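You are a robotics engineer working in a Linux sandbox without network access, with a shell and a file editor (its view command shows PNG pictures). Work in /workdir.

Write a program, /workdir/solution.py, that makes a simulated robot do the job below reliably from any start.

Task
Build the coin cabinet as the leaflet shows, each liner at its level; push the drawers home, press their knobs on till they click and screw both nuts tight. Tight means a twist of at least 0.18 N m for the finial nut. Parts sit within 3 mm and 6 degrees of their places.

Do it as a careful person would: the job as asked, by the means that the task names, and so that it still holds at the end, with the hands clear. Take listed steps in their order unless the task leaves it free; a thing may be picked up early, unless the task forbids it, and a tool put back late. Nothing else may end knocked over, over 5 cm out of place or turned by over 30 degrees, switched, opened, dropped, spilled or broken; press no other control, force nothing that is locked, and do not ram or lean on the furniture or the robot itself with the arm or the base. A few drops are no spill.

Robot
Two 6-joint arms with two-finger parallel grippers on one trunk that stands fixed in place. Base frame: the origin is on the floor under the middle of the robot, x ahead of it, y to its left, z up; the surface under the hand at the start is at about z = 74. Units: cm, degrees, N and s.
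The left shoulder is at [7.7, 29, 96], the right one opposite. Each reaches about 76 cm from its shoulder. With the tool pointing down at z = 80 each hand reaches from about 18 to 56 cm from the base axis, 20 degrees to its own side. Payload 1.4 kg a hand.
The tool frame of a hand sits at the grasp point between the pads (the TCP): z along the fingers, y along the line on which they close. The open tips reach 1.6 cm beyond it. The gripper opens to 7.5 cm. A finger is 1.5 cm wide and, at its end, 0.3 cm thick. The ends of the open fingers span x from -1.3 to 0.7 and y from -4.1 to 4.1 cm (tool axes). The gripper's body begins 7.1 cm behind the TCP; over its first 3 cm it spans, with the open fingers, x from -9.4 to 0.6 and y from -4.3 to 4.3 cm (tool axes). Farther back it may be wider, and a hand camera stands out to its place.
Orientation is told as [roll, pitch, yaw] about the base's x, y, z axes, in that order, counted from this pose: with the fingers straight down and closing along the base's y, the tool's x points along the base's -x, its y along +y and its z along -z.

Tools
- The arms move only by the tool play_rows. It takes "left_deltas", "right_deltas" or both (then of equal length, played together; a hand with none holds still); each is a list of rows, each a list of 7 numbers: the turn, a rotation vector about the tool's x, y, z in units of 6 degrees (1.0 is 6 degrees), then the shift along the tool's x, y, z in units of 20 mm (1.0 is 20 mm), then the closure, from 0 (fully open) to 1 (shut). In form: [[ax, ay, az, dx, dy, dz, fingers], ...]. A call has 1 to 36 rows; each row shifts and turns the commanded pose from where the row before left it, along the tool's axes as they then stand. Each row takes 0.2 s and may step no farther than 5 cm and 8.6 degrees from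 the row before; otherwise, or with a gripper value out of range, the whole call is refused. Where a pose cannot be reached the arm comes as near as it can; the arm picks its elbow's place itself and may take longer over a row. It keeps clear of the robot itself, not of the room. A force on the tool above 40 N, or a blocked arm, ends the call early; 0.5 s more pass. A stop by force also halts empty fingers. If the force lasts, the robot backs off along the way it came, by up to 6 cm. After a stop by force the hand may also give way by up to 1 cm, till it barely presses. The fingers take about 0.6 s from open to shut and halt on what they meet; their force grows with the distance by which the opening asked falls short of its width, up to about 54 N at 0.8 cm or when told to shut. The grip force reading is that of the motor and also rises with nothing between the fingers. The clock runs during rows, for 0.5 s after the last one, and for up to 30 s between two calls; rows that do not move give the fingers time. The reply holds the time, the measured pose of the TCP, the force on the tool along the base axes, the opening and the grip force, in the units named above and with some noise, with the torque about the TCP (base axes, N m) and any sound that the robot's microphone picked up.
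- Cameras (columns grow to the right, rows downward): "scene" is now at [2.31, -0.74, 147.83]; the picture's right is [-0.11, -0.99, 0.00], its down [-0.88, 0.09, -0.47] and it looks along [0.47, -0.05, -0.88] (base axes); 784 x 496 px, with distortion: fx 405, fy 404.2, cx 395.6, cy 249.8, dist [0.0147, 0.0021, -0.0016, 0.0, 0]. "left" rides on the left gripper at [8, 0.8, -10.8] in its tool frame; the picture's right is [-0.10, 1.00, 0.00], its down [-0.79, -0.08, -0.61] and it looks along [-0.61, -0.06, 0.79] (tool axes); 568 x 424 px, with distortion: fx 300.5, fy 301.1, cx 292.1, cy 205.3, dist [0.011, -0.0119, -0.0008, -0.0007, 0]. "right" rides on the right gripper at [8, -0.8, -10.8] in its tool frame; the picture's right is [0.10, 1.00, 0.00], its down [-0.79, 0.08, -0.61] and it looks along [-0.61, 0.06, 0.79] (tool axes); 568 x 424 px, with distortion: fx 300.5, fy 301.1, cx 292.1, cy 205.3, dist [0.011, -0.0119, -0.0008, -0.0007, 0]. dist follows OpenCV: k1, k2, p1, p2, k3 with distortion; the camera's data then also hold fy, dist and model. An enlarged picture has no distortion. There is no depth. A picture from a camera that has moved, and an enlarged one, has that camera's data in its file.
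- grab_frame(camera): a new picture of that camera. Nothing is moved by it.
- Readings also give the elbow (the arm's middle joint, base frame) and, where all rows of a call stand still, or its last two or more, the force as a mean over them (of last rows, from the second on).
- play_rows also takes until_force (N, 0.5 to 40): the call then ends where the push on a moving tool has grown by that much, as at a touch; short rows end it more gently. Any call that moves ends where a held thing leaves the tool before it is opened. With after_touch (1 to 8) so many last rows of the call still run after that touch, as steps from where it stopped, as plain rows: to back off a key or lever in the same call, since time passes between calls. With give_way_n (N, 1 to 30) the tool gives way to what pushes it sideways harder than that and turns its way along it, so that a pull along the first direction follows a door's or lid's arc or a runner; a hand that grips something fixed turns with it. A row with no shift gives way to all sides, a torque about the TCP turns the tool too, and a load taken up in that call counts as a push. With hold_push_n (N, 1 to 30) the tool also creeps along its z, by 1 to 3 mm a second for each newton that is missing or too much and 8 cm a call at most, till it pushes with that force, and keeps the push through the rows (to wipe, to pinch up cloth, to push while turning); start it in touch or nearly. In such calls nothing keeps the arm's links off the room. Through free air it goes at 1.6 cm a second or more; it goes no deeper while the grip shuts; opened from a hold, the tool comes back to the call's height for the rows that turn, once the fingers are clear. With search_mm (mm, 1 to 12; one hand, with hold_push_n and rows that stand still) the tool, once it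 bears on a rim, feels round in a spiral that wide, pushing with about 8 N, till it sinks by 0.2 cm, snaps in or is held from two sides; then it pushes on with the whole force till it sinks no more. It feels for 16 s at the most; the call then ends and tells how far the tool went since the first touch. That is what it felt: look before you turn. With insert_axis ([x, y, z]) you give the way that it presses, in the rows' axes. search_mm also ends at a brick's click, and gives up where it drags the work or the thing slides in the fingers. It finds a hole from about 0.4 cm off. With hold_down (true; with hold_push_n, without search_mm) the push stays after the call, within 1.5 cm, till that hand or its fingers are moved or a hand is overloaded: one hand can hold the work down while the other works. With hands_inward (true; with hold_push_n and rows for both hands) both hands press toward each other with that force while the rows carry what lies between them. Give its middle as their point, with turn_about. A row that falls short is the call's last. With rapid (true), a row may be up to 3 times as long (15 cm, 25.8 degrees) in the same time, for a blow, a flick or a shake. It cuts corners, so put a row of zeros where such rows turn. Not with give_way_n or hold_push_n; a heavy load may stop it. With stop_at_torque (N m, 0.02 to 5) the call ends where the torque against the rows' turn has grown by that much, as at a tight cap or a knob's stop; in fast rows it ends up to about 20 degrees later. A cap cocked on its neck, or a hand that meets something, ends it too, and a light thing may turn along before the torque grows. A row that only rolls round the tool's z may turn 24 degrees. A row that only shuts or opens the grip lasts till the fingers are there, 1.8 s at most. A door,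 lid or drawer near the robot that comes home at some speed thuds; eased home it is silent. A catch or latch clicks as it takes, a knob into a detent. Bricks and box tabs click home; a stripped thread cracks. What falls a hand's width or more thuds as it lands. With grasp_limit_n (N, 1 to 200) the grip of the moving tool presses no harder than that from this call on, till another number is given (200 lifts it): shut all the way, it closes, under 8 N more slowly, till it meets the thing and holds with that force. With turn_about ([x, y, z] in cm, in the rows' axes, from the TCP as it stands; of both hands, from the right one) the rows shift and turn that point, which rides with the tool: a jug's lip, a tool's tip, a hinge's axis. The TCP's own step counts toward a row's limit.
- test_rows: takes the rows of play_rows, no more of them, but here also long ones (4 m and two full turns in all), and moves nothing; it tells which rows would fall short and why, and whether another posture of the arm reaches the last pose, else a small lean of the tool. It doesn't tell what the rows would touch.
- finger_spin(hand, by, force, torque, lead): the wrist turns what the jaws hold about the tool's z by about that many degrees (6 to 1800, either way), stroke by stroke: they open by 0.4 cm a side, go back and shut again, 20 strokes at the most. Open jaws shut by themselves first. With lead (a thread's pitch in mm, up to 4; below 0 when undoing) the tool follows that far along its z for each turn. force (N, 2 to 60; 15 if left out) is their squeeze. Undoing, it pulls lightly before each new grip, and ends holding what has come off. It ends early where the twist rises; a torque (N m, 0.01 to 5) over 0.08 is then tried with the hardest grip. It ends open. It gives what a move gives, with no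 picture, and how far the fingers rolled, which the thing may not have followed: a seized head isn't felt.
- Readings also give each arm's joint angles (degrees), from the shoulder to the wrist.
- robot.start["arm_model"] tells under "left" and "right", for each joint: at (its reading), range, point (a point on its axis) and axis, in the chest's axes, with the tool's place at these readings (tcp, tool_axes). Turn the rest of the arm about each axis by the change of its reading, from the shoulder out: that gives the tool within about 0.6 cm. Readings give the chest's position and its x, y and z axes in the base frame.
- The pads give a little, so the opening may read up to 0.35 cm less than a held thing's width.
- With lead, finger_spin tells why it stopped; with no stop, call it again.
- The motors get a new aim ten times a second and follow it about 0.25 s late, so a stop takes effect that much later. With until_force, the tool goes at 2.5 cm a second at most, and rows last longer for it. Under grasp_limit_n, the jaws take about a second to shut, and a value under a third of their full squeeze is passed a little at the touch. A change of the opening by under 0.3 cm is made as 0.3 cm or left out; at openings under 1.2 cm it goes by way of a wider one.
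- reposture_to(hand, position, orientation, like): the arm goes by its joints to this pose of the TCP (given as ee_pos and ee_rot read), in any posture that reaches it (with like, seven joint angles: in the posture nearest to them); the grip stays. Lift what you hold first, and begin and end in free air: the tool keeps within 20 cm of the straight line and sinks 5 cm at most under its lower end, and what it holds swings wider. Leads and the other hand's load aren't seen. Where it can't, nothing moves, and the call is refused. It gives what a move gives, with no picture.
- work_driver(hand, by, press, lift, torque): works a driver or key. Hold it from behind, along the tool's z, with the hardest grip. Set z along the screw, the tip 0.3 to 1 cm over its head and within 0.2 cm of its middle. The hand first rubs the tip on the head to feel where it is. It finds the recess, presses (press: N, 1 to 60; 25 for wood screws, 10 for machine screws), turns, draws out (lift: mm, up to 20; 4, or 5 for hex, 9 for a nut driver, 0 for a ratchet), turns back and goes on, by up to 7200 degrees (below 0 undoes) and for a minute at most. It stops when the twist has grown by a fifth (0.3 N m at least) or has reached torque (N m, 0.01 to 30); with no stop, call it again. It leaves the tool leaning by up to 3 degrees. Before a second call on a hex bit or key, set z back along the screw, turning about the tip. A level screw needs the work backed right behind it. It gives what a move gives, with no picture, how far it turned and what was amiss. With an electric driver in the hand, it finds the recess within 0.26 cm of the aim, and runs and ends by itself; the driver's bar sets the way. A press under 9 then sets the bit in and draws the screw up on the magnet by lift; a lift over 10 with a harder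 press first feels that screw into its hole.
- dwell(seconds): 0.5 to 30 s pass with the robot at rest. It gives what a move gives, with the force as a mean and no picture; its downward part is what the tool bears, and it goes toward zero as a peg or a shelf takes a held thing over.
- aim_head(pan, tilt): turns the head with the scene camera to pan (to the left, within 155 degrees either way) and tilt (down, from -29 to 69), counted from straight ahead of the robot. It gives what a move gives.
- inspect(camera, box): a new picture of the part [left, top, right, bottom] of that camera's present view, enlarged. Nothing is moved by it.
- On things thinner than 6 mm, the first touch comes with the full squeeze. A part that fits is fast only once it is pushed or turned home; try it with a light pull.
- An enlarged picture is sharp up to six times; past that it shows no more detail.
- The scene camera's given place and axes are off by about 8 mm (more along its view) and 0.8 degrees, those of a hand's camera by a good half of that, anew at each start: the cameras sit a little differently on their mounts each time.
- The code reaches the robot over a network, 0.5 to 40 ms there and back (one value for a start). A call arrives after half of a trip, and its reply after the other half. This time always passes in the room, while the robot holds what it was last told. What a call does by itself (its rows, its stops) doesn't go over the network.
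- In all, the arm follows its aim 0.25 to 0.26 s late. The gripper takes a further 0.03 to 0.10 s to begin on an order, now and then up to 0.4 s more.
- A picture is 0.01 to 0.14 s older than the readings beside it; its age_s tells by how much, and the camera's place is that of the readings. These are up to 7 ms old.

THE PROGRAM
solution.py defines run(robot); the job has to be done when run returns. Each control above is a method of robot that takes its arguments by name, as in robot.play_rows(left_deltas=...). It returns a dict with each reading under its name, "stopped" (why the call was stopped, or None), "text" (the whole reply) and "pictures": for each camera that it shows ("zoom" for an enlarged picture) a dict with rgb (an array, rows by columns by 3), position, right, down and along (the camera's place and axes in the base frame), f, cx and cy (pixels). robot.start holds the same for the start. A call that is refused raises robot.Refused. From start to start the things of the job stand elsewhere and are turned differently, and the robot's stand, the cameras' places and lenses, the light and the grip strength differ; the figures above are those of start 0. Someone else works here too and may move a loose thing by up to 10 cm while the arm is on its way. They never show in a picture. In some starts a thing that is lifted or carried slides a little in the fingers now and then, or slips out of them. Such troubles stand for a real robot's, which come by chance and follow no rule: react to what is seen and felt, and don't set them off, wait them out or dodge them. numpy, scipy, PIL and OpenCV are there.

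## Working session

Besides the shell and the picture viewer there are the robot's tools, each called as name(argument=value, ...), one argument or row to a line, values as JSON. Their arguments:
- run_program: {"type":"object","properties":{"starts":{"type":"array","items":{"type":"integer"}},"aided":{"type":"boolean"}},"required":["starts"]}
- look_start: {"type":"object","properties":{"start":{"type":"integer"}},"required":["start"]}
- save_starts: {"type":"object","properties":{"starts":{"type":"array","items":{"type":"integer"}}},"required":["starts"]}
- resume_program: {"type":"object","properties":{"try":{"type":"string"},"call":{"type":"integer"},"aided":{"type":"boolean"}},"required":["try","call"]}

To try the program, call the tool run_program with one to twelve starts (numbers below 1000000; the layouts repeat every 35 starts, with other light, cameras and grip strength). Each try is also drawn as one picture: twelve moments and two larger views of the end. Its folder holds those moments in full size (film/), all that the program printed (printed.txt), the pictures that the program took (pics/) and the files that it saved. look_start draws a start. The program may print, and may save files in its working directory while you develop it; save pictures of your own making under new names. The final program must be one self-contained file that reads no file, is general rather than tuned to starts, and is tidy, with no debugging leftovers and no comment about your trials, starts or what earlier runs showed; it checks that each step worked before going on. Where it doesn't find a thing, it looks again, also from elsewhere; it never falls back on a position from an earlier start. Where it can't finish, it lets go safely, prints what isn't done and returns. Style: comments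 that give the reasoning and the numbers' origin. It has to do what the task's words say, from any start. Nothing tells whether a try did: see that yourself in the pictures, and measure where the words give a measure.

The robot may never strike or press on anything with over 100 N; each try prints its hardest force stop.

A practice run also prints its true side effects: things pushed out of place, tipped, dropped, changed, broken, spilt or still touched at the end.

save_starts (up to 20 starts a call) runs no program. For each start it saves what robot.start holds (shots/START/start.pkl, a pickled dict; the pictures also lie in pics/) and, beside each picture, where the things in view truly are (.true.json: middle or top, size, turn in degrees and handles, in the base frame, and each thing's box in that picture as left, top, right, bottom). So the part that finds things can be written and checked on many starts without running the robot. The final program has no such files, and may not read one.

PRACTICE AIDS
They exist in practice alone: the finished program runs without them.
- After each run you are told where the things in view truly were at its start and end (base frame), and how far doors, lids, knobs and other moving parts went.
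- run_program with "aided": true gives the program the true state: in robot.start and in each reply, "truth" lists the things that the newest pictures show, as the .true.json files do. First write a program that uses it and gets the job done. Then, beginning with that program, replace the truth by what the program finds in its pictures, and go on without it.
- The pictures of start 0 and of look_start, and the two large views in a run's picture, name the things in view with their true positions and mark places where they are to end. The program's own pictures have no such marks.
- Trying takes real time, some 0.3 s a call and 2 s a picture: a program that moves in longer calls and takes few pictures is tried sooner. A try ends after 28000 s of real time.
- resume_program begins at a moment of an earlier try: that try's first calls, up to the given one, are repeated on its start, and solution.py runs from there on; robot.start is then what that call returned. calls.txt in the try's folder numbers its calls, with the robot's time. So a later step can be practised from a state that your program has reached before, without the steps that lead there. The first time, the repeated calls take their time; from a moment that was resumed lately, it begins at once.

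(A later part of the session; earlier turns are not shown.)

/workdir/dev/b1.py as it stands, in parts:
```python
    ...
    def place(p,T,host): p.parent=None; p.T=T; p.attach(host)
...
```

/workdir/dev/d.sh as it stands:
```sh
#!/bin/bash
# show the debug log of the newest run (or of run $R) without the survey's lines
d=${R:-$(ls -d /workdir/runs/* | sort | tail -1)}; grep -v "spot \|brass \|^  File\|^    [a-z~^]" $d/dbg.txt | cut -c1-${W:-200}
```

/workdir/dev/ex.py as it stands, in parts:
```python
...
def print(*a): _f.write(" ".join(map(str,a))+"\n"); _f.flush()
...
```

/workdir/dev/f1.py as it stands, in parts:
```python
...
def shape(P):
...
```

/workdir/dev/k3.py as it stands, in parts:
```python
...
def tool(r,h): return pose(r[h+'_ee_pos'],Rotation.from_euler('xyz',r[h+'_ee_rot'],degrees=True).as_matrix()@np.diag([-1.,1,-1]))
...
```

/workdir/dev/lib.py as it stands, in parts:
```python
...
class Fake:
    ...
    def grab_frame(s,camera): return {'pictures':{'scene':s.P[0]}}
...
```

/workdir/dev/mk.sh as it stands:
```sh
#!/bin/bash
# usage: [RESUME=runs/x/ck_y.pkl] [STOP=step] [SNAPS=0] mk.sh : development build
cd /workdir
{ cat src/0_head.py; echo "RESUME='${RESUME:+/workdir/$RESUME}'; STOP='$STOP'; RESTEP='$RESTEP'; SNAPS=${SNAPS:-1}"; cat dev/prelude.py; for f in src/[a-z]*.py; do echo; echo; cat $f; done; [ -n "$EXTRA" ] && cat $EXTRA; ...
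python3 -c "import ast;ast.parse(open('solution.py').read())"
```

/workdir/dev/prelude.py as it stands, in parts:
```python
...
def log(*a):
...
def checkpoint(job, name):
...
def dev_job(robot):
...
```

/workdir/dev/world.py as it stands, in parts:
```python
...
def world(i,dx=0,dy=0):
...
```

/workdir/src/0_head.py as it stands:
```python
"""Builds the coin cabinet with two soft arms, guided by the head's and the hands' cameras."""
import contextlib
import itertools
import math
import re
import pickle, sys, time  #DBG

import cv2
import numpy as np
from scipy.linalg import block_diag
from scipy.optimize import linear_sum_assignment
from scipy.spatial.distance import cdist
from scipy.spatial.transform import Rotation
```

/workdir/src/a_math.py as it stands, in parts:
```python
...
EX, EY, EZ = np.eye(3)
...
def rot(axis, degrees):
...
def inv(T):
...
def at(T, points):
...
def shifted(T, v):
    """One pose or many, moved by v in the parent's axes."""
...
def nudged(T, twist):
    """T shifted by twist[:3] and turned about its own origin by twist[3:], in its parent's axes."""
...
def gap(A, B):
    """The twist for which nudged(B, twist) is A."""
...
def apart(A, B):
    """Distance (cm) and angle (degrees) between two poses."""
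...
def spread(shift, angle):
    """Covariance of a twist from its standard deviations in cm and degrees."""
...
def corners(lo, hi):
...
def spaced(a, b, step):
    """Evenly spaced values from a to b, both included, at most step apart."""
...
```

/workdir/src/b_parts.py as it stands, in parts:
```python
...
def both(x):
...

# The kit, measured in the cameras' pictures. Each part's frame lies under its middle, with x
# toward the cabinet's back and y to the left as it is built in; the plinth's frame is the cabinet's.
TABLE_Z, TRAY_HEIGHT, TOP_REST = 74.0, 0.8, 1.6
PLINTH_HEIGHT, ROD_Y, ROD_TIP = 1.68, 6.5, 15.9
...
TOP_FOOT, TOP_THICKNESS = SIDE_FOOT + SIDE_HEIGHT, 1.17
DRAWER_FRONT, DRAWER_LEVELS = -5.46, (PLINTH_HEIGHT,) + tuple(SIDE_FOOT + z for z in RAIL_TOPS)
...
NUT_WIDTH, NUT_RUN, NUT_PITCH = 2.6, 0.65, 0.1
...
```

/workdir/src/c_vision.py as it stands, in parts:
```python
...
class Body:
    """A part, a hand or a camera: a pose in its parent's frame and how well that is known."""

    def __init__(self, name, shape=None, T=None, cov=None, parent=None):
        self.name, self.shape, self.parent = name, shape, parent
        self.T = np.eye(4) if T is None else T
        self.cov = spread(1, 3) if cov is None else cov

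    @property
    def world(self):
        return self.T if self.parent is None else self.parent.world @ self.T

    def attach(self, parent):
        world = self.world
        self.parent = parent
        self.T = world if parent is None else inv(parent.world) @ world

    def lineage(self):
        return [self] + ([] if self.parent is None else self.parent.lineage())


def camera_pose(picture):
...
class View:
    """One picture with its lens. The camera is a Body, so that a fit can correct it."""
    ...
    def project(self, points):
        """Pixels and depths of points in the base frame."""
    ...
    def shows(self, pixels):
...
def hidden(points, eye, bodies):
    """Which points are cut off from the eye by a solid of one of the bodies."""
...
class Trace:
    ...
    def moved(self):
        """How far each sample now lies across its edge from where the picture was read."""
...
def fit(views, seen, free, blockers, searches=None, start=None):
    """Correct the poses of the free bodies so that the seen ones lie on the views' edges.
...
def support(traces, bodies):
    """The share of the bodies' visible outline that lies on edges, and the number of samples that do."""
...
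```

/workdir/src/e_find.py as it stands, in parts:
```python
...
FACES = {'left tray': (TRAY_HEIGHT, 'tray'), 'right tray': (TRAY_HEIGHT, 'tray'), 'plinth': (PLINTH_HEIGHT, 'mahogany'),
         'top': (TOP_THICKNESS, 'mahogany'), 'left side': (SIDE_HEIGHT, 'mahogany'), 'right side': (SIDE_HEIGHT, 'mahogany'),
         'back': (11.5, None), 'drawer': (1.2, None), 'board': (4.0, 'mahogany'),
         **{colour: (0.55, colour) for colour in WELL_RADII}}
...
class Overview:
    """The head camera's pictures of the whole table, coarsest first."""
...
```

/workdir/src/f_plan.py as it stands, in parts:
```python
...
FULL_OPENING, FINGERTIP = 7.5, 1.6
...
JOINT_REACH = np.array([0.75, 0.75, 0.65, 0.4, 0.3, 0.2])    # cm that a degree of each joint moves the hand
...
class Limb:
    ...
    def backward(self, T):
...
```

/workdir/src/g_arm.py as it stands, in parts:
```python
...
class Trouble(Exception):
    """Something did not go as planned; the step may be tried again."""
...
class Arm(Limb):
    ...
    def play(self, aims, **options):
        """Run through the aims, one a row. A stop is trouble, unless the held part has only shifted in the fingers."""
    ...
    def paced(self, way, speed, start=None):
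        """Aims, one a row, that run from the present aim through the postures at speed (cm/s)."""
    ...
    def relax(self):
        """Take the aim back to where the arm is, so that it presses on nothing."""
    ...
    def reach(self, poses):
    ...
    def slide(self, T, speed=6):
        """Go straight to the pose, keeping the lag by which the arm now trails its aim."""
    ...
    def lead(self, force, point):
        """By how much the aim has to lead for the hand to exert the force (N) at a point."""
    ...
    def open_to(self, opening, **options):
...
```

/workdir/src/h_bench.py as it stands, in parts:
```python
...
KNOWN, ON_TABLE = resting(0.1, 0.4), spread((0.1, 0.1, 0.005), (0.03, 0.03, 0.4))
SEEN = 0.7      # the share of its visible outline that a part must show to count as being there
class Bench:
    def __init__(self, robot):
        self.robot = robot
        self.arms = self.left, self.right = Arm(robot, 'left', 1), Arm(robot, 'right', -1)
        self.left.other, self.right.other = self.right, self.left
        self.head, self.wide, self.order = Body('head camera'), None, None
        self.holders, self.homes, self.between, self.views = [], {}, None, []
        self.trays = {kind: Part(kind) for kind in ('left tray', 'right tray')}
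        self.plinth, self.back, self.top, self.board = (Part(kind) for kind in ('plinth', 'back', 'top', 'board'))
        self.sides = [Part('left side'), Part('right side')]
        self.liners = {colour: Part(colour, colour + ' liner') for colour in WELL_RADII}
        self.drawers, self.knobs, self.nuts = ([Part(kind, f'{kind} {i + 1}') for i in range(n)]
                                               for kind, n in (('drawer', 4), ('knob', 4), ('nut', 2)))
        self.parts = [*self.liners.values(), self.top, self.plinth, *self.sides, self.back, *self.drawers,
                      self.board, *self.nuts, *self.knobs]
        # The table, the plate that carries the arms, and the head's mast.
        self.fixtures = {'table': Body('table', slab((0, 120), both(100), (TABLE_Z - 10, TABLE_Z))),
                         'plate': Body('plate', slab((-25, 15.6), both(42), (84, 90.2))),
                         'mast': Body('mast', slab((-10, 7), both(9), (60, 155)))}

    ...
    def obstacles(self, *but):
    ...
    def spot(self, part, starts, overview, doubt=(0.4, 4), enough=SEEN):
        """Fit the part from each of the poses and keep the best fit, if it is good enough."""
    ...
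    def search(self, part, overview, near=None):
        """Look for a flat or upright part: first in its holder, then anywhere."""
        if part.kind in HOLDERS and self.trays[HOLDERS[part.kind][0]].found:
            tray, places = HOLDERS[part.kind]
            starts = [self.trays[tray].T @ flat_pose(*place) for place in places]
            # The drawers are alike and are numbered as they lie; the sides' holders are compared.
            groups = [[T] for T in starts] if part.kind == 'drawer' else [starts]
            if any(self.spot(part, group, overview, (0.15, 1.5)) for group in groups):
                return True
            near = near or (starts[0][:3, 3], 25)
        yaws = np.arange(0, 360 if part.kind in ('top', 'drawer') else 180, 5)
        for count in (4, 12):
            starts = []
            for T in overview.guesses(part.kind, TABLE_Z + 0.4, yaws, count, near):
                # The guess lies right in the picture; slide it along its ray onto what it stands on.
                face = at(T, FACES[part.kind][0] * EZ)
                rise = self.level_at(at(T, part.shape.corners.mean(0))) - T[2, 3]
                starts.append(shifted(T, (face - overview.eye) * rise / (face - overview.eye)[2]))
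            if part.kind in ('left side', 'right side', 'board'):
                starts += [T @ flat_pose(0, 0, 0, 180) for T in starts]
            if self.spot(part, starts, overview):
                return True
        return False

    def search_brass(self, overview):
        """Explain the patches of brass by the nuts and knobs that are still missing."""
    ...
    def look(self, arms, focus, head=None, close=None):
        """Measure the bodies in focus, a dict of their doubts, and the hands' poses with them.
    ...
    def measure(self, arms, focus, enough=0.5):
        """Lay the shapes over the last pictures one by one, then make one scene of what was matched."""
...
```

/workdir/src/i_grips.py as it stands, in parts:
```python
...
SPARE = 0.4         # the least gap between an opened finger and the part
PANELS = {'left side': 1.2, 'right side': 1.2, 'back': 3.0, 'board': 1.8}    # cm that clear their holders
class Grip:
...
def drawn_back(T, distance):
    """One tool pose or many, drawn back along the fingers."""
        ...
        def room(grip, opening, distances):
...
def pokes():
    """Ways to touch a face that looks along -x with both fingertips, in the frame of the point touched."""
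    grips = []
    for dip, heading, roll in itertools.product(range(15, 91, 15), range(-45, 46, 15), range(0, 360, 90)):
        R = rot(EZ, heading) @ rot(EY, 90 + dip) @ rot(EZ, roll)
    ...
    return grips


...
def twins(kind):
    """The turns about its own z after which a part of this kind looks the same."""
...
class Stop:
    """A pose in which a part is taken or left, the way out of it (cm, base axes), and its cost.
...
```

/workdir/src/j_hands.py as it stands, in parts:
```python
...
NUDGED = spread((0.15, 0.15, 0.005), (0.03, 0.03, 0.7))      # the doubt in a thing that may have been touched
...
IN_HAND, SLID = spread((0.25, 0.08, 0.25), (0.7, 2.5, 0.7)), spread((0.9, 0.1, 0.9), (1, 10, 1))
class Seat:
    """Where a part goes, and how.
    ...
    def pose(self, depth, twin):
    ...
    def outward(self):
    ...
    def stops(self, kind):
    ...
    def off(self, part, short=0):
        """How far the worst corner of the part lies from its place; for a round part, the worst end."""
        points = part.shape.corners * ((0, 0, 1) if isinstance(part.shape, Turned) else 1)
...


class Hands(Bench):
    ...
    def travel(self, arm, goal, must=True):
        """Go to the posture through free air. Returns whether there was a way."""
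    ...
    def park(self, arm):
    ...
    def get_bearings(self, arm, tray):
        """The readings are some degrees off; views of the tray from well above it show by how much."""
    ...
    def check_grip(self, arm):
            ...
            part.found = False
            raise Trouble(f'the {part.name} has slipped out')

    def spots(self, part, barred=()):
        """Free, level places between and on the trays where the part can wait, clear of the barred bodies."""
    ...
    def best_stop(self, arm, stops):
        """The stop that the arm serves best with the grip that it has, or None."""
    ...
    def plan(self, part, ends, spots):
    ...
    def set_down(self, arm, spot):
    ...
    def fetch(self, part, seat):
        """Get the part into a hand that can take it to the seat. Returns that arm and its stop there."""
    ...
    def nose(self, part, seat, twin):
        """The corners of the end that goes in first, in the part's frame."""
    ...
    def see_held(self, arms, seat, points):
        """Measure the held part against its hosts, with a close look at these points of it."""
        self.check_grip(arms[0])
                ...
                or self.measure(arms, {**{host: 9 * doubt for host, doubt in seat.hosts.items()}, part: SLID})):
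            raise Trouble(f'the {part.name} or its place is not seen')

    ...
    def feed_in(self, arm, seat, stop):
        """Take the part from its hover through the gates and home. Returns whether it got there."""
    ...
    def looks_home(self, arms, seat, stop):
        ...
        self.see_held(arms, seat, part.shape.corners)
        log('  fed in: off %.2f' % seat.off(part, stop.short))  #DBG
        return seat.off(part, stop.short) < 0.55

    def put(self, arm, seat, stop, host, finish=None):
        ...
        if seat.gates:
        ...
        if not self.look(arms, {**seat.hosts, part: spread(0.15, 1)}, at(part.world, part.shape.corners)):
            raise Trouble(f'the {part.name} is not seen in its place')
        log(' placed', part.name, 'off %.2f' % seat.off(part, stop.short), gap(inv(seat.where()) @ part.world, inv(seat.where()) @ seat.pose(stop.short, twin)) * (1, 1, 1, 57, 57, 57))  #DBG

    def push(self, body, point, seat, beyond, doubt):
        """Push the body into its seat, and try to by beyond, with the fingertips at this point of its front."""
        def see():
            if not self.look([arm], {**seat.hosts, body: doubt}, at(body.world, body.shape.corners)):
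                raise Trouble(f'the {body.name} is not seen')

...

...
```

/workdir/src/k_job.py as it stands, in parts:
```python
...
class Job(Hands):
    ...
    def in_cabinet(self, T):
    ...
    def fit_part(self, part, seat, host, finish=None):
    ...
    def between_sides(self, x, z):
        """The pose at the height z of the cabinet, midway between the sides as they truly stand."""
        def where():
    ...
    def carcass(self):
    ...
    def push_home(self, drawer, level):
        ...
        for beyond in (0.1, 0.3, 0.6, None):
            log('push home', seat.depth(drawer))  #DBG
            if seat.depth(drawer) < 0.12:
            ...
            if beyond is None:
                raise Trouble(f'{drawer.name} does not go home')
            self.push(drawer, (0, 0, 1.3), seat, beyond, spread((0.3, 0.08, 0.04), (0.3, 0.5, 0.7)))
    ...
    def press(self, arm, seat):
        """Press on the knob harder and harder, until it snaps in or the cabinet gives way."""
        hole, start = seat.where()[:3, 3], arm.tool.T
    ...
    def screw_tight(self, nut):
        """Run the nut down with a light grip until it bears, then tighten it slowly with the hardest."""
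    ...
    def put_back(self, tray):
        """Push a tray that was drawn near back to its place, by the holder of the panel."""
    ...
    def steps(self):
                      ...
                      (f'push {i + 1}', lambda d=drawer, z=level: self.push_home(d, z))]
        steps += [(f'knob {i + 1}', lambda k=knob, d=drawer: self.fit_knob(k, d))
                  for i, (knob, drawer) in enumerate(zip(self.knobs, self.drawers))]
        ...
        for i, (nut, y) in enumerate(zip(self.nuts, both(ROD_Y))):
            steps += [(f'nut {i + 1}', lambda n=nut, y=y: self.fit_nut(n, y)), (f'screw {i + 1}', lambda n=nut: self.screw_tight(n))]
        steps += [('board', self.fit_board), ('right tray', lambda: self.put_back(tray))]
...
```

```bash
cd /workdir; cp -r src /tmp/src_before_recover; dev/pa <<'E'
@@ c_
<<<<
    """A part, a hand or a camera: a pose in its parent's frame and how well that is known."""

====
    """A part, a hand or a camera: a pose in its parent's frame and how well that is known."""
    found = True

>>>>
@@ h_
<<<<
class Part(Body):
====
class Part(Body):
    way_out = None      # how to draw it out of a seat in which it has stuck
    clicked = False

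>>>>
<<<<
        return [p for p in [*self.trays.values(), *self.parts] if p.found and not any(b in but for b in p.lineage())]
====
        return [p for p in [*self.trays.values(), *self.parts] if all(b.found and b not in but for b in p.lineage())]

    def family(self, body):
        """The body and all that is built into it or stands on it."""
        return [body] + [p for p in self.parts if p.found and body in p.lineage()[1:]]
>>>>
<<<<
    def overview(self):
====
    def turn_head(self, pan, tilt):
        """What is known of how the head's camera sits on its mount holds for any turn of the head."""
        before = camera_pose(self.robot.grab_frame(camera='scene')['pictures']['scene'])
        self.robot.aim_head(pan=pan, tilt=tilt)
        after = camera_pose(self.robot.grab_frame(camera='scene')['pictures']['scene'])
        self.head.T = after @ inv(before) @ self.head.T

    def overview(self):
>>>>
<<<<
        others, best = self.things(part), None
====
        others, family, best, before = self.things(part), self.family(part), None, part.T
>>>>
<<<<
            share, count = support(fit(views, [part], [part], others + [part]), [part])
====
            share, count = support(fit(views, family, [part], others + family), family)
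>>>>
<<<<
        if part.found:
            part.T, part.cov = best[1], part.cov * 0.1 + KNOWN
====
        part.T, part.cov = best[1] if best else before, part.cov * 0.1 + KNOWN
>>>>
<<<<
    def search(self, part, overview, near=None):
        """Look for a flat or upright part: first in its holder, then anywhere."""
====
    def search(self, part, overview):
        """Look for a flat or upright part: first in its holder, then anywhere."""
        near = None
>>>>
<<<<
            near = near or (starts[0][:3, 3], 25)
====
            near = (starts[0][:3, 3], 32)
>>>>
<<<<
        for part in self.parts:
            if part.found and part.parent is None:
                self.spot(part, [part.T], overview, (0.2, 2), 0.5)
        for part in self.parts:
            if not part.found and part.kind in FACES:
                self.search(part, overview)
        if first:
====
        for part in self.parts:
            if part.found and part.parent is None and self.in_sight(part, overview.views[0]):
                if not self.spot(part, [part.T], overview, (0.2, 2), 0.55):
                    self.spot(part, [part.T], overview, (1.2, 8))
        for part in self.parts:
            if not part.found and part.kind in FACES:
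                self.search(part, overview)
        if first:
>>>>
<<<<
    def survey(self, overview):
====
    def in_sight(self, part, view):
        """Whether most of the part's upper side is in the picture, and behind no arm and no other thing."""
        lo, hi = (f(at(part.world, part.shape.corners), 0) for f in (np.min, np.max))
        points = lo + (hi - lo) * [(x, y, 1) for x in (0.2, 0.5, 0.8) for y in (0.2, 0.5, 0.8)]
        return np.mean(view.shows(view.project(points)[0]) & ~hidden(points, view.camera.world[:3, 3], self.things(part))) > 0.7

    def survey(self, overview):
>>>>
<<<<
        things, middle = self.things(), at(arms[0].tool.T, (-3, 0, 3))
====
        things, middle = self.things(), at(arms[0].tool.T, (-3, 0, 3)) if arms else self.plinth.middle
>>>>
<<<<
        # A tray's own outline is faint, so what stands on it counts with it.
        groups = [seen] + [[p for p in seen if b in p.lineage()] if b in self.trays.values() else [b] for b in focus]
====
        # A tray's outline is faint and the plinth's is often hidden, so what stands on them counts with them.
        groups = [seen] + [self.family(b) if b is self.plinth or b in self.trays.values() else [b] for b in focus]
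>>>>
@@ i_
<<<<
    return [Stop(part.world @ S, PANELS.get(part.kind, 2.0) * EZ, twin=S) for S in twins(part.kind)]
====
    out = PANELS.get(part.kind, 2.0) * EZ if part.way_out is None else part.way_out
    return [Stop(part.world @ S, out, twin=S) for S in twins(part.kind)]
>>>>
<<<<
    """Ways to touch a face that looks along -x with both fingertips,
====
    """Ways to touch a face that looks along -x with the shut fingers' tips,
>>>>
<<<<
corners((-0.8, -0.9, FINGERTIP), (0.65, 0.9, FINGERTIP))
====
corners((-0.8, -0.3, FINGERTIP), (0.65, 0.3, FINGERTIP))
>>>>
<<<<
pose(-foremost, R), 0.5, abs
====
pose(-foremost, R), 0, abs
>>>>
@@ j_
<<<<
        arm.held, arm.grip = part, grip
====
        arm.held, arm.grip, part.way_out = part, grip, None
>>>>
<<<<
            part.found = False
            raise Trouble(f'the {part.name} has slipped out')
====
            part.found = False
            raise Trouble(f'the {part.name} has slipped out of the {arm.name} hand')
>>>>
<<<<
    def watch(self, arm, point, subjects, postures):
====
    def watch(self, arm, point, subjects=(), postures=(), distances=(7, 11, 16)):
>>>>
<<<<
pose(-np.array(p)) for R in turns for p in ((0, 0, 7), (-2, 0, 11), (-4, 0, 16))])
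====
pose((0.45 * (d - 7), 0, -d)) for R in turns for d in distances])
>>>>
<<<<
        for worker.q in postures + [here]:
====
        for worker.q in [*postures, here]:
>>>>
<<<<
        """Measure the held part against its hosts, with a close look at these points of it."""
…            raise Trouble(f'the {part.name} or its place is not seen')
====
        """Measure the held part against its hosts, with a close look at these points of it. Returns whether it was seen."""
        self.check_grip(arms[0])
        part = arms[0].held
        around = at(part.world, corners(points.min(0) - 2, points.max(0) + 2))
        return (self.look(arms, {**seat.hosts, part: IN_HAND}, around, around if isinstance(part.shape, Turned) else None)
                or self.measure(arms, {**{host: 9 * doubt for host, doubt in seat.hosts.items()}, part: SLID}))
>>>>
<<<<
            self.see_held(arms, seat, self.nose(part, seat, twin))
====
            # A part can be set down by feel alone.
            if not self.see_held(arms, seat, self.nose(part, seat, twin)) and seat.gates:
                raise Trouble(f'the {part.name} or its place is not seen')
>>>>
<<<<
        self.see_held(arms, seat, part.shape.corners)
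====
        self.see_held(arms, seat, part.shape.corners)
>>>>
<<<<
            if self.feed_in(arm, seat, stop) and (finish is None or finish(arms, seat, stop)):
                break
            arm.relax()
====
            # After a stop by force the part is drawn out as after any other failure, if it is still held.
            with contextlib.suppress(Trouble):
                if self.feed_in(arm, seat, stop) and (finish is None or finish(arms, seat, stop)):
                    break
            self.check_grip(arm)
            arm.relax()
>>>>
<<<<
        if not self.look(arms, {**seat.hosts, part: spread(0.15, 1)}, at(part.world, part.shape.corners)):…    def push(self
====
        around = at(part.world, part.shape.corners)
        seen = self.look(arms, {**seat.hosts, part: spread(0.15, 1)}, around, around if isinstance(part.shape, Turned) else None)
        log(' placed', part.name, seen, 'off %.2f' % seat.off(part, stop.short), gap(inv(seat.where()) @ part.world, inv(seat.where()) @ seat.pose(stop.short, twin)) * (1, 1, 1, 57, 57, 57))  #DBG
        if not (seen and seat.takes(part)):
            raise Trouble(f'the {part.name} is not seen in its place')

    def find_in_seat(self, part, seat, host):
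        """Look for a part that was let go or lost near its seat. Returns whether it is home there.

        One that has stuck on its way in counts as loose again.
        """
        arm = min(self.arms, key=lambda a: np.linalg.norm(a.base - seat.where()[:3, 3]))
        part.found, part.parent = True, host
        part.move_to(seat.rest(0))
        arms = [arm] * self.watch(arm, part.middle, [part])
        around = at(part.world, part.shape.corners)
        self.look(arms, seat.hosts or {self.plinth: NUDGED}, around, around if isinstance(part.shape, Turned) else None)
        doubt = spread(0.15 + 0.4 * np.abs(host.world[:3, :3].T @ seat.outward()), 2)
        for depth in spaced(0, max(seat.gates), 1.2):
            part.move_to(seat.rest(depth))
            if self.measure(arms, {**seat.hosts, part: doubt}, SEEN):
                if seat.takes(part):
                    return True
                part.way_out = seat.outward() * (seat.hover - seat.depth(part))
                part.attach(None)
                return False
        part.attach(None)
        part.found = False
        return False

    def push(self
>>>>
<<<<
    def push(self, body, point, seat, beyond, doubt):
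        """Push the body into its seat, and try to by beyond, with the fingertips at this point of its front."""
====
    def push(self, body, point, seat, beyond, doubt, finish=None):
        """Push the body into its seat, and try to by beyond, with the fingertips at this point of its front.

        finish() may press on from there.
        """
>>>>
<<<<
        def move_to(T):
            body.T = T if body.parent is None else inv(body.parent.world) @ T

====
>>>>
<<<<
        move_to(seat.where())
        try:
====
        body.move_to(seat.where())
        try:
>>>>
<<<<
            move_to(now)
====
            body.move_to(now)
>>>>
<<<<
        arm.open_to(grip.width + 2 * SPARE)
        self.travel(arm, arm.reach(seat.pose(seat.depth(body) + 1.3
====
        arm.open_to(0, grasp_limit_n=20)
        self.travel(arm, arm.reach(seat.pose(seat.depth(body) + 1.3
>>>>
<<<<
        arm.relax()
        arm.slide(seat.pose(2.5, poke))
        move_to(seat.where())
====
        if finish:
            finish(arm)
        arm.relax()
        arm.slide(seat.pose(2.5, poke))
        body.move_to(seat.where())
>>>>
<<<<
    def off(self, part, short=0):….max(1).min()

====
    def rest(self, depth, twin=np.eye(4)):
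        """The pose in which a part that is let go at this depth comes to rest."""
        return shifted(self.pose(depth, twin), -self.sink * EZ)

    def off(self, part, short=0):
        """How far the worst corner of the part lies from its place; for a round part, the worst end."""
        points = part.shape.corners * ((0, 0, 1) if isinstance(part.shape, Turned) else 1)
        places = [at(self.rest(short, S), points) for S in twins(part.kind)]
        return np.linalg.norm(places - at(part.world, points), axis=2).max(1).min()

    def takes(self, part):
        """Whether the part was seen in its place. If so, its height and tilt are the seat's from now on."""
        depth = np.clip(self.depth(part), 0, max(self.shorts) and max(self.shorts) + 0.5)
        if self.off(part, depth) > (0.6 if self.gates else 1.5):
            return False
        T = min((self.rest(depth, S) for S in twins(part.kind)), key=lambda T: apart(T, part.world)[1])
        part.move_to(nudged(T, gap(part.world, T) * (1, 1, 0, 0, 0, 1)))
        return True

>>>>
<<<<
            rest = shifted(seat.pose(seat.depth(part), np.eye(4)), -seat.sink * EZ)
====
            rest = seat.rest(seat.depth(part))
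>>>>
@@ c_
<<<<
    def attach(self, parent):…@ world

====
    def move_to(self, world):
        self.T = world if self.parent is None else inv(self.parent.world) @ world

    def attach(self, parent):
        world, self.parent = self.world, parent
        self.move_to(world)

>>>>
@@ k_
<<<<
        self.robot.aim_head(pan=0, tilt=58)
        self.survey(self.overview())
        log('missing', [p.name for p in self.parts if not p.found], self.order)  #DBG
====
        self.turn_head(0, 58)
        self.survey(self.overview())
        log('missing', [p.name for p in self.parts if not p.found], self.order)  #DBG
        if self.order is None:
            raise Trouble('the leaflet could not be read')
>>>>
<<<<
            self.get_bearings(arm, tray)
            self.park(arm)

====
            self.get_bearings(arm, tray)
            self.park(arm)
        self.look_around(self.parts)

    def look_around(self, wanted):
        """Search for the wanted parts that the head does not find with the hands' cameras, which see behind things."""
        for x, y in itertools.product((-6, 18), (-14, 14, -40, 40)):
            point = at(self.between, (x, y, 0))
            arm = self.left if y > 0 else self.right
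            if not all(part.found for part in wanted) and not arm.held and self.watch(arm, point, distances=(20, 26)):
                self.look([arm], {})
                overview = Overview([arm.view()])
                for part in wanted:
                    if not part.found and part.kind in FACES:
                        self.search(part, overview)
                self.search_brass(overview)
                log('looked around', x, y, [p.name for p in self.parts if not p.found])  #DBG
                self.park(arm)

>>>>
<<<<
        arm, stop = self.fetch(part, seat)
====
        # After a mishap the part may well be in its seat.
        if (part.parent is host or not part.found) and self.find_in_seat(part, seat, host):
            return
        if not part.found:
            for arm in self.arms:
                self.park(arm)
            self.survey(self.overview())
            self.look_around([part])
        if not part.found:
            raise Trouble(f'the {part.name} is not found')
        arm, stop = self.fetch(part, seat)
>>>>
<<<<
    def push_home(self, drawer, level):…    def fit_top(self):
====
    def push_home(self, drawer, level):
        """Push on the drawer's front, or on its knob, until it is flush with the sides."""
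        seat = Seat(self.between_sides(DRAWER_FRONT, level), self.carcass(), out=-EX)
        knob = next((k for k in self.knobs if k.parent is drawer), None)
        for beyond in (0.1, 0.3, 0.6, None):
            log('push home', seat.depth(drawer))  #DBG
            if seat.depth(drawer) < 0.15 and (knob is None or knob.clicked):
                return
            if beyond is None:
                raise Trouble(f'{drawer.name} does not go home' if knob is None or knob.clicked else f'{knob.name} does not click')
            point = at(knob.T, KNOB_LENGTH * EZ) if knob else (0, 0, KNOB_HOLE)
            finish = (lambda arm: self.press(arm, knob, seat)) if knob and not knob.clicked else None
            self.push(drawer, point, seat, beyond, SLIDING, finish)

    def choose(self, parts, i, seat):
        """Of alike parts, bring the one that is easiest to get to the seat to the place i in their list."""
        scores = {}
        for k in range(i, len(parts)):
            if parts[i].found and parts[i].parent is None and parts[k].found and max(scores.values(), default=-9) < -2:
                move = self.plan(parts[k], seat.stops(parts[k].kind), lambda: self.spots(parts[k]))
                scores[k] = move.score if move else -np.inf
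        k = max(scores, key=scores.get, default=i)
        log('choose', scores)  #DBG
        parts[i], parts[k] = parts[k], parts[i]
        return parts[i]

    def fit_knob(self, i):
        def finish(arms, seat, stop):
            # With its pin in the hole a knob would draw the drawer out. So it is let go, clicked or not.
            self.press(arms[0], knob, seat)
            return True

        drawer = self.drawers[i]
        seat = Seat(lambda: drawer.world @ pose((0, 0, KNOB_HOLE), rot(EY, -90)),
                    {self.plinth: NUDGED, drawer: LOOSE_FIT}, (PIN_LENGTH,), air=0.6)
        knob = self.choose(self.knobs, i, seat)
        if not knob.clicked:
            self.fit_part(knob, seat, drawer, finish)
        self.push_home(drawer, DRAWER_LEVELS[i])

    def press(self, arm, knob, seat):
        """Press on the knob harder and harder, until it snaps in or the cabinet gives way."""
        point, start = knob.middle, arm.tool.T
        for force in range(4, 25, 2):
            if 'snap' in arm.heard or apart(arm.tool.T, start)[0] > 1.0:
                break
            # The cabinet would tip at about 0.6 N m; pressing down as well, 12 cm from its rear edge, keeps it standing.
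            down = max(0, force * (point[2] - TABLE_Z) - 60) / 12
            arm.play(arm.paced([arm.q + arm.lead(-force * seat.outward() - down * EZ, point)], 3))
            log('  press', force, gap(inv(seat.where()) @ arm.tool.T, inv(seat.where()) @ start) * (1, 1, 1, 57, 57, 57), arm.force, arm.heard)  #DBG
        knob.clicked = 'snap' in arm.heard

    def fit_top(self):
>>>>
<<<<
    def fit_nut(self, nut, y):…air=0.7), self.plinth)
====
    def fit_nut(self, i, y):
        rest = TOP_FOOT + TOP_THICKNESS + NUT_RUN
        seat = Seat(self.in_cabinet(pose((0, y, rest))), {self.plinth: NUDGED, self.top: LOOSE_FIT}, (ROD_TIP - rest,), air=0.7)
        self.fit_part(self.choose(self.nuts, i, seat), seat, self.plinth)
>>>>
<<<<
        steps += [(f'knob {i + 1}', lambda k=knob, d=drawer: self.fit_knob(k, d))
                  for i, (knob, drawer) in enumerate(zip(self.knobs, self.drawers))]
====
        steps += [(f'knob {i + 1}', lambda i=i: self.fit_knob(i)) for i in range(4)]
>>>>
<<<<
        for i, (nut, y) in enumerate(zip(self.nuts, both(ROD_Y))):…
        steps += [('board'
====
        for i, y in enumerate(both(ROD_Y)):
            steps += [(f'nut {i + 1}', lambda i=i, y=y: self.fit_nut(i, y)),
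                      (f'screw {i + 1}', lambda i=i: self.screw_tight(self.nuts[i]))]
        steps += [('board'
>>>>
<<<<
lambda: self.put_back(tray))]
        return steps
====
lambda: self.put_back(tray)), ('check', self.check_drawers)]
        return steps

    def check_drawers(self):
        """The work on the cabinet may have shaken a drawer out."""
        for arm in self.arms:
            self.park(arm)
        front = at(self.plinth.T, corners((DRAWER_FRONT - 2, -7, 0), (DRAWER_FRONT, 7, TOP_FOOT)))
        arms = [self.right] * self.watch(self.right, front.mean(0), self.drawers, distances=(11, 16))
        if not self.look(arms, {**self.carcass(), **dict.fromkeys(self.drawers, SLIDING)}, front):
            raise Trouble('the drawers are not seen')
        for drawer, level in zip(self.drawers, DRAWER_LEVELS):
            self.push_home(drawer, level)

    def stand_by(self, arm):
        """Take a hand out of the head's view. What it holds stays upright."""
        if not arm.held:
            # The fingers may still be round something.
            arm.open_to(min(FULL_OPENING, arm.opening + 1.4))
            if arm.room(arm.q[None], self.obstacles(), arm.opening, wary=False)[0] < 1:
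                with contextlib.suppress(Trouble):
                    arm.slide(drawn_back(arm.tool.T, 3.3))
            return self.park(arm)
        q, slack = arm.backward(np.array([pose((x, arm.side * y, z), rot(EZ, yaw) @ arm.tool.T[:3, :3]) for x, y, z, yaw
                                          in itertools.product((24, 30, 36), (28, 36), (100, 105), range(0, 360, 20))]))
        for k in np.argsort(np.abs(q - arm.q) @ JOINT_REACH + 1000 * (slack < 3))[:3]:
            if slack[k] >= 3 and self.travel(arm, q[k], must=False):
                return None

    def unload(self, arm):
        """Set down what the hand holds, if there is a place for it."""
        if arm.held and (spot := self.best_stop(arm, self.spots(arm.held))):
            self.set_down(arm, spot)

    def recover(self, failures):
        """Free the hands and take stock, since things may have slipped or been moved."""
        for arm in self.arms:
            arm.relax()
            if arm.held:
                with contextlib.suppress(Trouble):
                    self.check_grip(arm)
            # A fresh grip may do better, but the thin panels would not stand on their own.
            if failures > 1 and arm.held and arm.held.kind not in ('back', 'board'):
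                self.unload(arm)
        for arm in sorted(self.arms, key=lambda a: a.held is not None):
            self.stand_by(arm)
        if self.between is not None:
            self.survey(self.overview())

    def attempt(self, name, step):
        """Try a step up to five times. Returns whether it was done."""
        for failures in range(5):
            try:
                if failures:
                    self.recover(failures)
                step()
                return True
            except (Trouble, self.robot.Refused, ValueError) as trouble:
                print(f'{name}: {trouble}')
                log('TROUBLE', name, trouble, '' if isinstance(trouble, Trouble) else traceback.format_exc())  #DBG
        return False

    def finish(self):
        """Leave the hands empty and clear, and the trays in their places."""
        for action, things in ((self.unload, self.arms), (self.put_back, self.homes), (self.stand_by, self.arms)):
            for thing in things:
                with contextlib.suppress(Trouble, self.robot.Refused):
                    action(thing)
>>>>
<<<<
LOOSE_FIT = 
====
SLIDING = spread((0.3, 0.08, 0.04), (0.3, 0.5, 0.7))        # the doubt in a drawer on its rails
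LOOSE_FIT = 
>>>>
@@ b_
<<<<
KNOB_HOLE, PIN_LENGTH = 1.32, 0.7
====
KNOB_HOLE, KNOB_LENGTH, PIN_LENGTH = 1.32, 1.8, 0.7
>>>>
@@ h_
<<<<
            picture = self.robot.grab_frame(camera='scene')['pictures']['scene']
            if self.wide is None:
                self.head.T = camera_pose(picture)
            view = self.wide = View(picture, self.head)
====
            view = self.wide = View(self.robot.grab_frame(camera='scene')['pictures']['scene'], self.head)
>>>>
<<<<
        self.head, self.wide, self.order = Body('head camera'), None, None
====
        self.head, self.wide, self.order = Body('head camera', T=camera_pose(robot.start['pictures']['scene'])), None, None
>>>>
@@ j_
<<<<
        self.park(arm.other)
        arm.open_to(0, grasp_limit_n=20)
====
        self.park(arm.other)
        arm.heard = ''
        arm.open_to(0, grasp_limit_n=20)
>>>>
E
cat > src/y_run.py <<'E'
def run(robot):
    job, resume = dev_job(robot)
    for name, step in job.steps():
        if resume and name != resume:
            continue
        resume = None
        checkpoint(job, name)
        if name == STOP:
            return
        try:
            if not job.attempt(name, step):
                print('not done:', name)
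                break
        except Exception:
            log(traceback.format_exc())
            print('failed at', name, traceback.format_exc()[-200:])
            return
    else:
        print('all done')
    checkpoint(job, 'end')
    job.finish()
E
RESUME=runs/038_start0/ck_nut_2.pkl dev/mk.sh
```

```text
(no output)
```

resume_program(
  try="038_start0",
  call=1415,
)

```text
start 0: the program ran to its end; ended at 2240 s after 318 calls; force stops 0; side effects: none; picture: runs/039_start0/film.png
truly, at the start (base frame, cm): cabinet plinth middle [51.1, -2.7, 82.0], turned -92.0 degrees; cabinet side middle [52.9, 35.8, 80.8], turned 179.0 degrees; cabinet side middle [52.6, 17.8, 80.8], turned 179.0 degrees; cabinet back middle [58.2, 26.8, 80.5], turned -91.0 degrees; coin drawer middle [31.9, 34.6, 75.9], turned -91.0 degrees; dime liner middle [42.1, -19.7, 75.7], turned -90.0 degrees; coin drawer middle [31.7, 19.6, 75.9], turned -91.0 degrees; cent liner middle [28.6, -13.6, 75.7], turned -116.0 degrees; coin drawer middle [44.3, 34.5, 75.9], turned -91.0 degrees; nickel liner middle [42.1, -32.7, 75.7], turned -90.0 degrees; coin drawer middle [44.1, 19.5, 75.9], turned -91.0 degrees; quarter liner middle [31.3, -32.7, 75.7], turned -90.0 degrees; cabinet top middle [54.3, -22.3, 76.8], turned -90.0 degrees; name board middle [58.7, -39.0, 76.8], turned -90.0 degrees; drawer knob middle [30.6, -45.1, 75.7], turned -134.0 degrees; drawer knob middle [34.7, -42.7, 76.1], turned -90.0 degrees
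truly, at the end (base frame, cm): cabinet plinth middle [40.5, -1.3, 82.0], turned -112.0 degrees; cabinet side middle [42.9, 4.5, 81.4], turned -112.0 degrees; cabinet side middle [38.2, -7.2, 81.4], turned 68.0 degrees; coin drawer middle [40.0, -1.0, 79.9], turned -112.0 degrees; coin drawer middle [39.9, -1.2, 76.9], turned -112.0 degrees; coin drawer middle [39.9, -1.1, 85.5], turned -112.0 degrees; coin drawer middle [40.0, -1.0, 82.7], turned -112.0 degrees; cabinet top middle [40.5, -1.3, 88.6], turned -112.0 degrees; name board middle [45.0, -3.0, 89.7], turned -112.0 degrees; drawer knob middle [35.0, 0.9, 77.0], turned 68.0 degrees; drawer knob middle [35.0, 0.9, 85.6], turned 68.0 degrees; drawer knob middle [35.0, 1.0, 82.8], turned -112.0 degrees; drawer knob middle [35.0, 1.0, 80.0], turned -112.0 degrees; finial nut middle [43.0, 4.7, 89.7], turned -95.0 degrees; finial nut middle [38.1, -7.4, 89.7], turned -104.0 degrees; liner parts board middle [42.7, -29.5, 75.0], turned -92.0 degrees
check: the drawer 1 is not seen
check: the drawer 1 is not seen
check: the drawer 1 is not seen
check: the drawer 1 is not seen
check: the drawer 1 is not seen
not done: check
```

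```bash
cd /workdir; W=175 dev/d.sh | grep -v "^travel\|   step\|^      [a-z]\|^ closed\|REPLY"
```

```text
=== CHECKPOINT nut 2 call 1415 real 242 t None
choose {1: np.float64(-0.38124872882684335)}
TAKE nut 2 right score -0.4 tcp [0.18 0.   2.1 ] z [-0.5   0.   -0.87] x [ 0.87  0.   -0.5 ] to [43.11  4.74 89.2 ] -142
 look #1 c1420 True [0.92] right [-0.07 -0.07  0.03 -0.58  0.28 -0.01] 
 at grip, miss [ 0.06 -0.06 -0.03  0.16  0.   -0.07] opening 4.40
PUT nut 2 right [43.05  4.64 89.2 ] 0
 watch left from [ 0.62 24.06  2.56] sine 1.00 [np.float64(0.41), np.float64(0.24), np.float64(0.98)]
 look #2 c1435 True [0.92] right [-0.15 -0.1  -0.11 -0.19  0.45  0.04] left [-0.    0.05 -0.06  0.19  0.17  0.11] 
  line up: miss 0.30 [-0.22  0.05  0.17 -0.43  1.2   0.87]
 look #3 c1453 True [0.94] right [-0.03  0.05  0.07  0.06 -0.01  0.14] left [-0.   -0.02 -0.01  0.05 -0.02 -0.05] 
  fed in: off 0.16
 look #4 c1461 True [0.84, 0.91] right [-0.03 -0.06 -0.12 -0.12  0.19 -0.07] left [-0.03  0.01 -0.02  0.04  0.07 -0.02] 
 placed nut 2 True off 0.18 [-0.06  0.06 -0.16  0.79  0.38  0.23]
=== CHECKPOINT screw 2 call 1461 real 283 t 1785.1
SCREW left 228
 look #5 c1467 True [0.89, 0.89] left [ 0.03 -0.14 -0.1  -0.38  0.12  0.38] 
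 at grip, miss [ 0.01  0.04  0.05 -0.03 -0.09  0.04] opening 4.40
  stroke 228 False [ 0.    0.11 -0.04] [0.07 0.   0.22] 2.55 z 0.51
  stroke 228 False [-0.08 -0.08  0.06] [-0.01 -0.01  0.17] 2.52 z 0.45
  stroke 227 False [0.02 0.12 0.08] [ 0.02  0.   -0.12] 2.52 z 0.39
  stroke 227 False [-0.03  0.05  0.05] [ 0.02  0.03 -0.01] 2.55 z 0.32
  stroke 227 False [-0.1   0.09  0.1 ] [ 0.07 -0.02  0.  ] 2.49 z 0.26
  stroke 227 False [ 0.   -0.1   0.08] [0.14 0.07 0.15] 2.55 z 0.20
  stroke 227 False [-0.11 -0.1   0.08] [ 0.   -0.02 -0.1 ] 2.49 z 0.13
  stroke 228 False [0.01 0.1  0.08] [0.09 0.02 0.04] 2.55 z 0.07
  stroke 227 False [0.04 0.15 0.01] [0.08 0.04 0.01] 2.49 z 0.01
  stroke 151 True [-0.04  0.15 -0.07] [ 0.19 -0.18  0.03] 2.49 z 0.00
  stroke 10 True [-0.06 -0.07 -0.02] [ 0.05  0.03 -0.01] 2.46 z 0.00
 look #6 c1545 True [0.87, 0.92] left [ 0.02 -0.09 -0.09 -0.15  0.02  0.02] 
  nut True [-0.07  6.53 -0.16]
=== CHECKPOINT board call 1545 real 455 t 1992.7
TAKE board right score -0.2 tcp [0.   2.37 4.  ] z [ 0.    0.42 -0.91] x [ 0.   -0.91 -0.42] to [44.96 -2.99 87.51] -21
 look #7 c1550 True [0.93] right [ 0.04 -0.17 -0.19 -0.37 -0.03 -0.09] 
 at grip, miss [-0.02 -0.02 -0.07  0.07  0.06 -0.22] opening 2.40
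PUT board right [44.95 -2.79 87.51] 0
 watch left from [ 0.62 24.06  2.56] sine 0.99 [np.float64(0.54), np.float64(0.0), np.float64(0.44)]
 look #8 c1563 True [0.93] right [-0.09 -0.13 -0.   -0.32  0.08  0.24] left [-0.02  0.12 -0.12  0.38  0.15  0.13] 
  line up: miss 0.74 [-0.34  0.14  0.53  0.27  0.41  1.81]
 look #9 c1570 True [0.93] right [-0.08  0.07 -0.02  0.06  0.1   0.19] left [ 0.02 -0.04  0.   -0.07  0.   -0.02] 
  line up: miss 0.14 [-0.03  0.13  0.05  0.22  0.16 -0.12]
 look #10 c1590 True [0.89, 0.89, 0.9] right [ 0.03 -0.02  0.1   0.   -0.13 -0.03] left [-0.01  0.02 -0.02  0.06  0.04  0.01] 
  fed in: off 0.13
 look #11 c1596 True [0.92] right [-0.09  0.03 -0.14 -0.07  0.24  0.05] left [ 0.02 -0.02  0.01 -0.01  0.01  0.02] 
 placed board True off 0.08 [ 0.04  0.03 -0.04  0.11 -0.16 -0.27]
=== CHECKPOINT right tray call 1596 real 494 t 2044.1
tray off [-5.93  1.01 -0.1  -0.36  0.49 -5.63]
GRIP right -1.0786328946760397 [-1.19 -0.    1.34] z [ 0.26  0.   -0.97] x [-0.97  0.   -0.26]
 look #12 c1601 True [0.92] right [ 0.    0.09 -0.08  0.25  0.    0.12] 
 pushed [-0.23 -0.03  0.06  0.02  0.32 -0.02] [-2.4  0.1 14.4]
 look #13 c1612 True [0.96] right [-0.17  0.01 -0.12  0.09  0.38 -0.14] 
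tray off [-0.65  0.02 -0.11 -0.37  0.48 -2.73]
=== CHECKPOINT check call 1612 real 505 t 2067.0
 watch right from [-10.81 -20.01   2.4 ] sine 0.95 [np.float64(0.18), np.float64(0.36), np.float64(0.18), np.float64(0.48)]
 look #14 c1617 True [0.94, 0.86, 0.95] right [-0.03 -0.1  -0.17 -0.34  0.12 -0.1 ] 
push home 0.09739825317048911
GRIP right -0.41178748388819264 [-1.04 -0.    1.38] z [ 0.26  0.   -0.97] x [0.97 0.   0.26]
 look #15 c1621 False [0.18, 0.13, 0.18] right [ 0.13  0.01  0.05  0.15 -0.35 -0.31] 
TROUBLE check the drawer 1 is not seen 
 watch right from [-10.81 -20.01   2.4 ] sine 0.95 [np.float64(0.3), np.float64(0.24), np.float64(0.1), np.float64(0.44)]
 look #16 c1643 True [0.94, 0.88, 0.93] right [-0.06 -0.11 -0.19 -0.37  0.21 -0.11] 
push home 0.14298018237107613
GRIP right -0.41040864201562594 [-1.04 -0.    1.38] z [ 0.26  0.   -0.97] x [0.97 0.   0.26]
 look #17 c1647 False [0.39, 0.14, 0.17] right [ 0.09 -0.03  0.03  0.06 -0.27 -0.35] 
TROUBLE check the drawer 1 is not seen 
 watch right from [-10.81 -20.01   2.4 ] sine 0.95 [np.float64(0.24), np.float64(0.26), np.float64(0.14), np.float64(0.48)]
 look #18 c1671 True [0.92, 0.9, 0.93] right [-0.04 -0.14 -0.2  -0.39  0.25 -0.28] 
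push home 0.13072698254730852
GRIP right -0.41043241539900505 [-1.04 -0.    1.38] z [ 0.26  0.   -0.97] x [0.97 0.   0.26]
 look #19 c1675 False [0.15, 0.14, 0.14] right [ 0.16 -0.22  0.   -0.38 -0.55 -0.53] 
TROUBLE check the drawer 1 is not seen 
 watch right from [-10.81 -20.01   2.4 ] sine 0.95 [np.float64(0.2), np.float64(0.28), np.float64(0.14), np.float64(0.42)]
 look #20 c1698 True [0.91, 0.82, 0.93] right [-0.09 -0.15 -0.25 -0.46  0.29 -0.13] 
push home 0.14322344660152453
GRIP right -0.4078972312398638 [-1.04 -0.    1.38] z [ 0.26  0.   -0.97] x [0.97 0.   0.26]
 look #21 c1702 False [0.18, 0.18, 0.17] right [ 0.11  0.03  0.04  0.13 -0.29 -0.19] 
TROUBLE check the drawer 1 is not seen 
 watch right from [-10.81 -20.01   2.4 ] sine 0.95 [np.float64(0.16), np.float64(0.3), np.float64(0.1), np.float64(0.54)]
 look #22 c1725 True [0.92, 0.83, 0.9] right [-0.1  -0.19 -0.3  -0.49  0.41 -0.31] 
push home 0.176674381189045
GRIP right -0.40719971580193504 [-1.04 -0.    1.38] z [ 0.26  0.   -0.97] x [0.97 0.   0.26]
 look #23 c1729 False [0.18, 0.11, 0.19] right [ 0.15  0.11  0.07  0.36 -0.37 -0.2 ] 
TROUBLE check the drawer 1 is not seen 
=== CHECKPOINT end call 1729 real 630 t 2228.9
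tray off [ 0.04  0.01  0.05 -0.3   0.91 -2.29]
tray off [-0.65  0.02 -0.11 -0.37  0.48 -2.73]
```

```bash
cd /workdir; dev/sh.py 14 15; grep -A7 "look #1[45] " runs/039_start0/dbg.txt | cut -c1-200
```

```text
 look #14 c1617 True [0.94, 0.86, 0.95] right [-0.03 -0.1  -0.17 -0.34  0.12 -0.1 ] 
      plinth [-0.07 -0.11  0.   -0.01  0.02 -0.22] 0.82/61 0.92/355 
      left side [ 0.08 -0.03 -0.02  0.11 -0.49 -0.4 ] 0.97/34 0.96/105 
      right side [-0.    0.09 -0.01 -0.03  0.02 -0.01] 0.85/172 0.74/84 
      drawer 1 [-0.11 -0.17  0.11  0.25  0.02  0.58] 0.97/35 1.00/107 
      drawer 2 [ 0.02  0.03 -0.03 -0.21  0.55 -0.38] 0.84/21 0.98/112 
      drawer 3 [-0.02 -0.02 -0.04  0.29 -0.47 -0.06] 1.00/9 1.00/116 
      drawer 4 [ 0.02  0.   -0.08  0.04  0.32  0.21] 0.64/9 1.00/60 | 94 0 0 0 0 0 0
--
 look #15 c1621 False [0.18, 0.13, 0.18] right [ 0.13  0.01  0.05  0.15 -0.35 -0.31] 
      plinth [ 0.  0.  0.  0.  0. -0.] 0.00/0 0.00/0 
      left side [0. 0. 0. 0. 0. 0.] 0.00/0 0.00/0 
      right side [0. 0. 0. 0. 0. 0.] 0.00/0 0.00/0 
      drawer 1 [0. 0. 0. 0. 0. 0.] 0.00/0 0.00/0 | 0 0 0 99 0 0 0
TROUBLE check the drawer 1 is not seen 
travel right 2 legs to [ 24.58 -33.29 112.33] [-10. -30.  95.  80.   0.   0.] lag [-0.94  0.02 -0.08  0.06  0.61 -0.44]
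   spot plinth [40.5  -1.31 73.94] -22 0.92 2043 False
```

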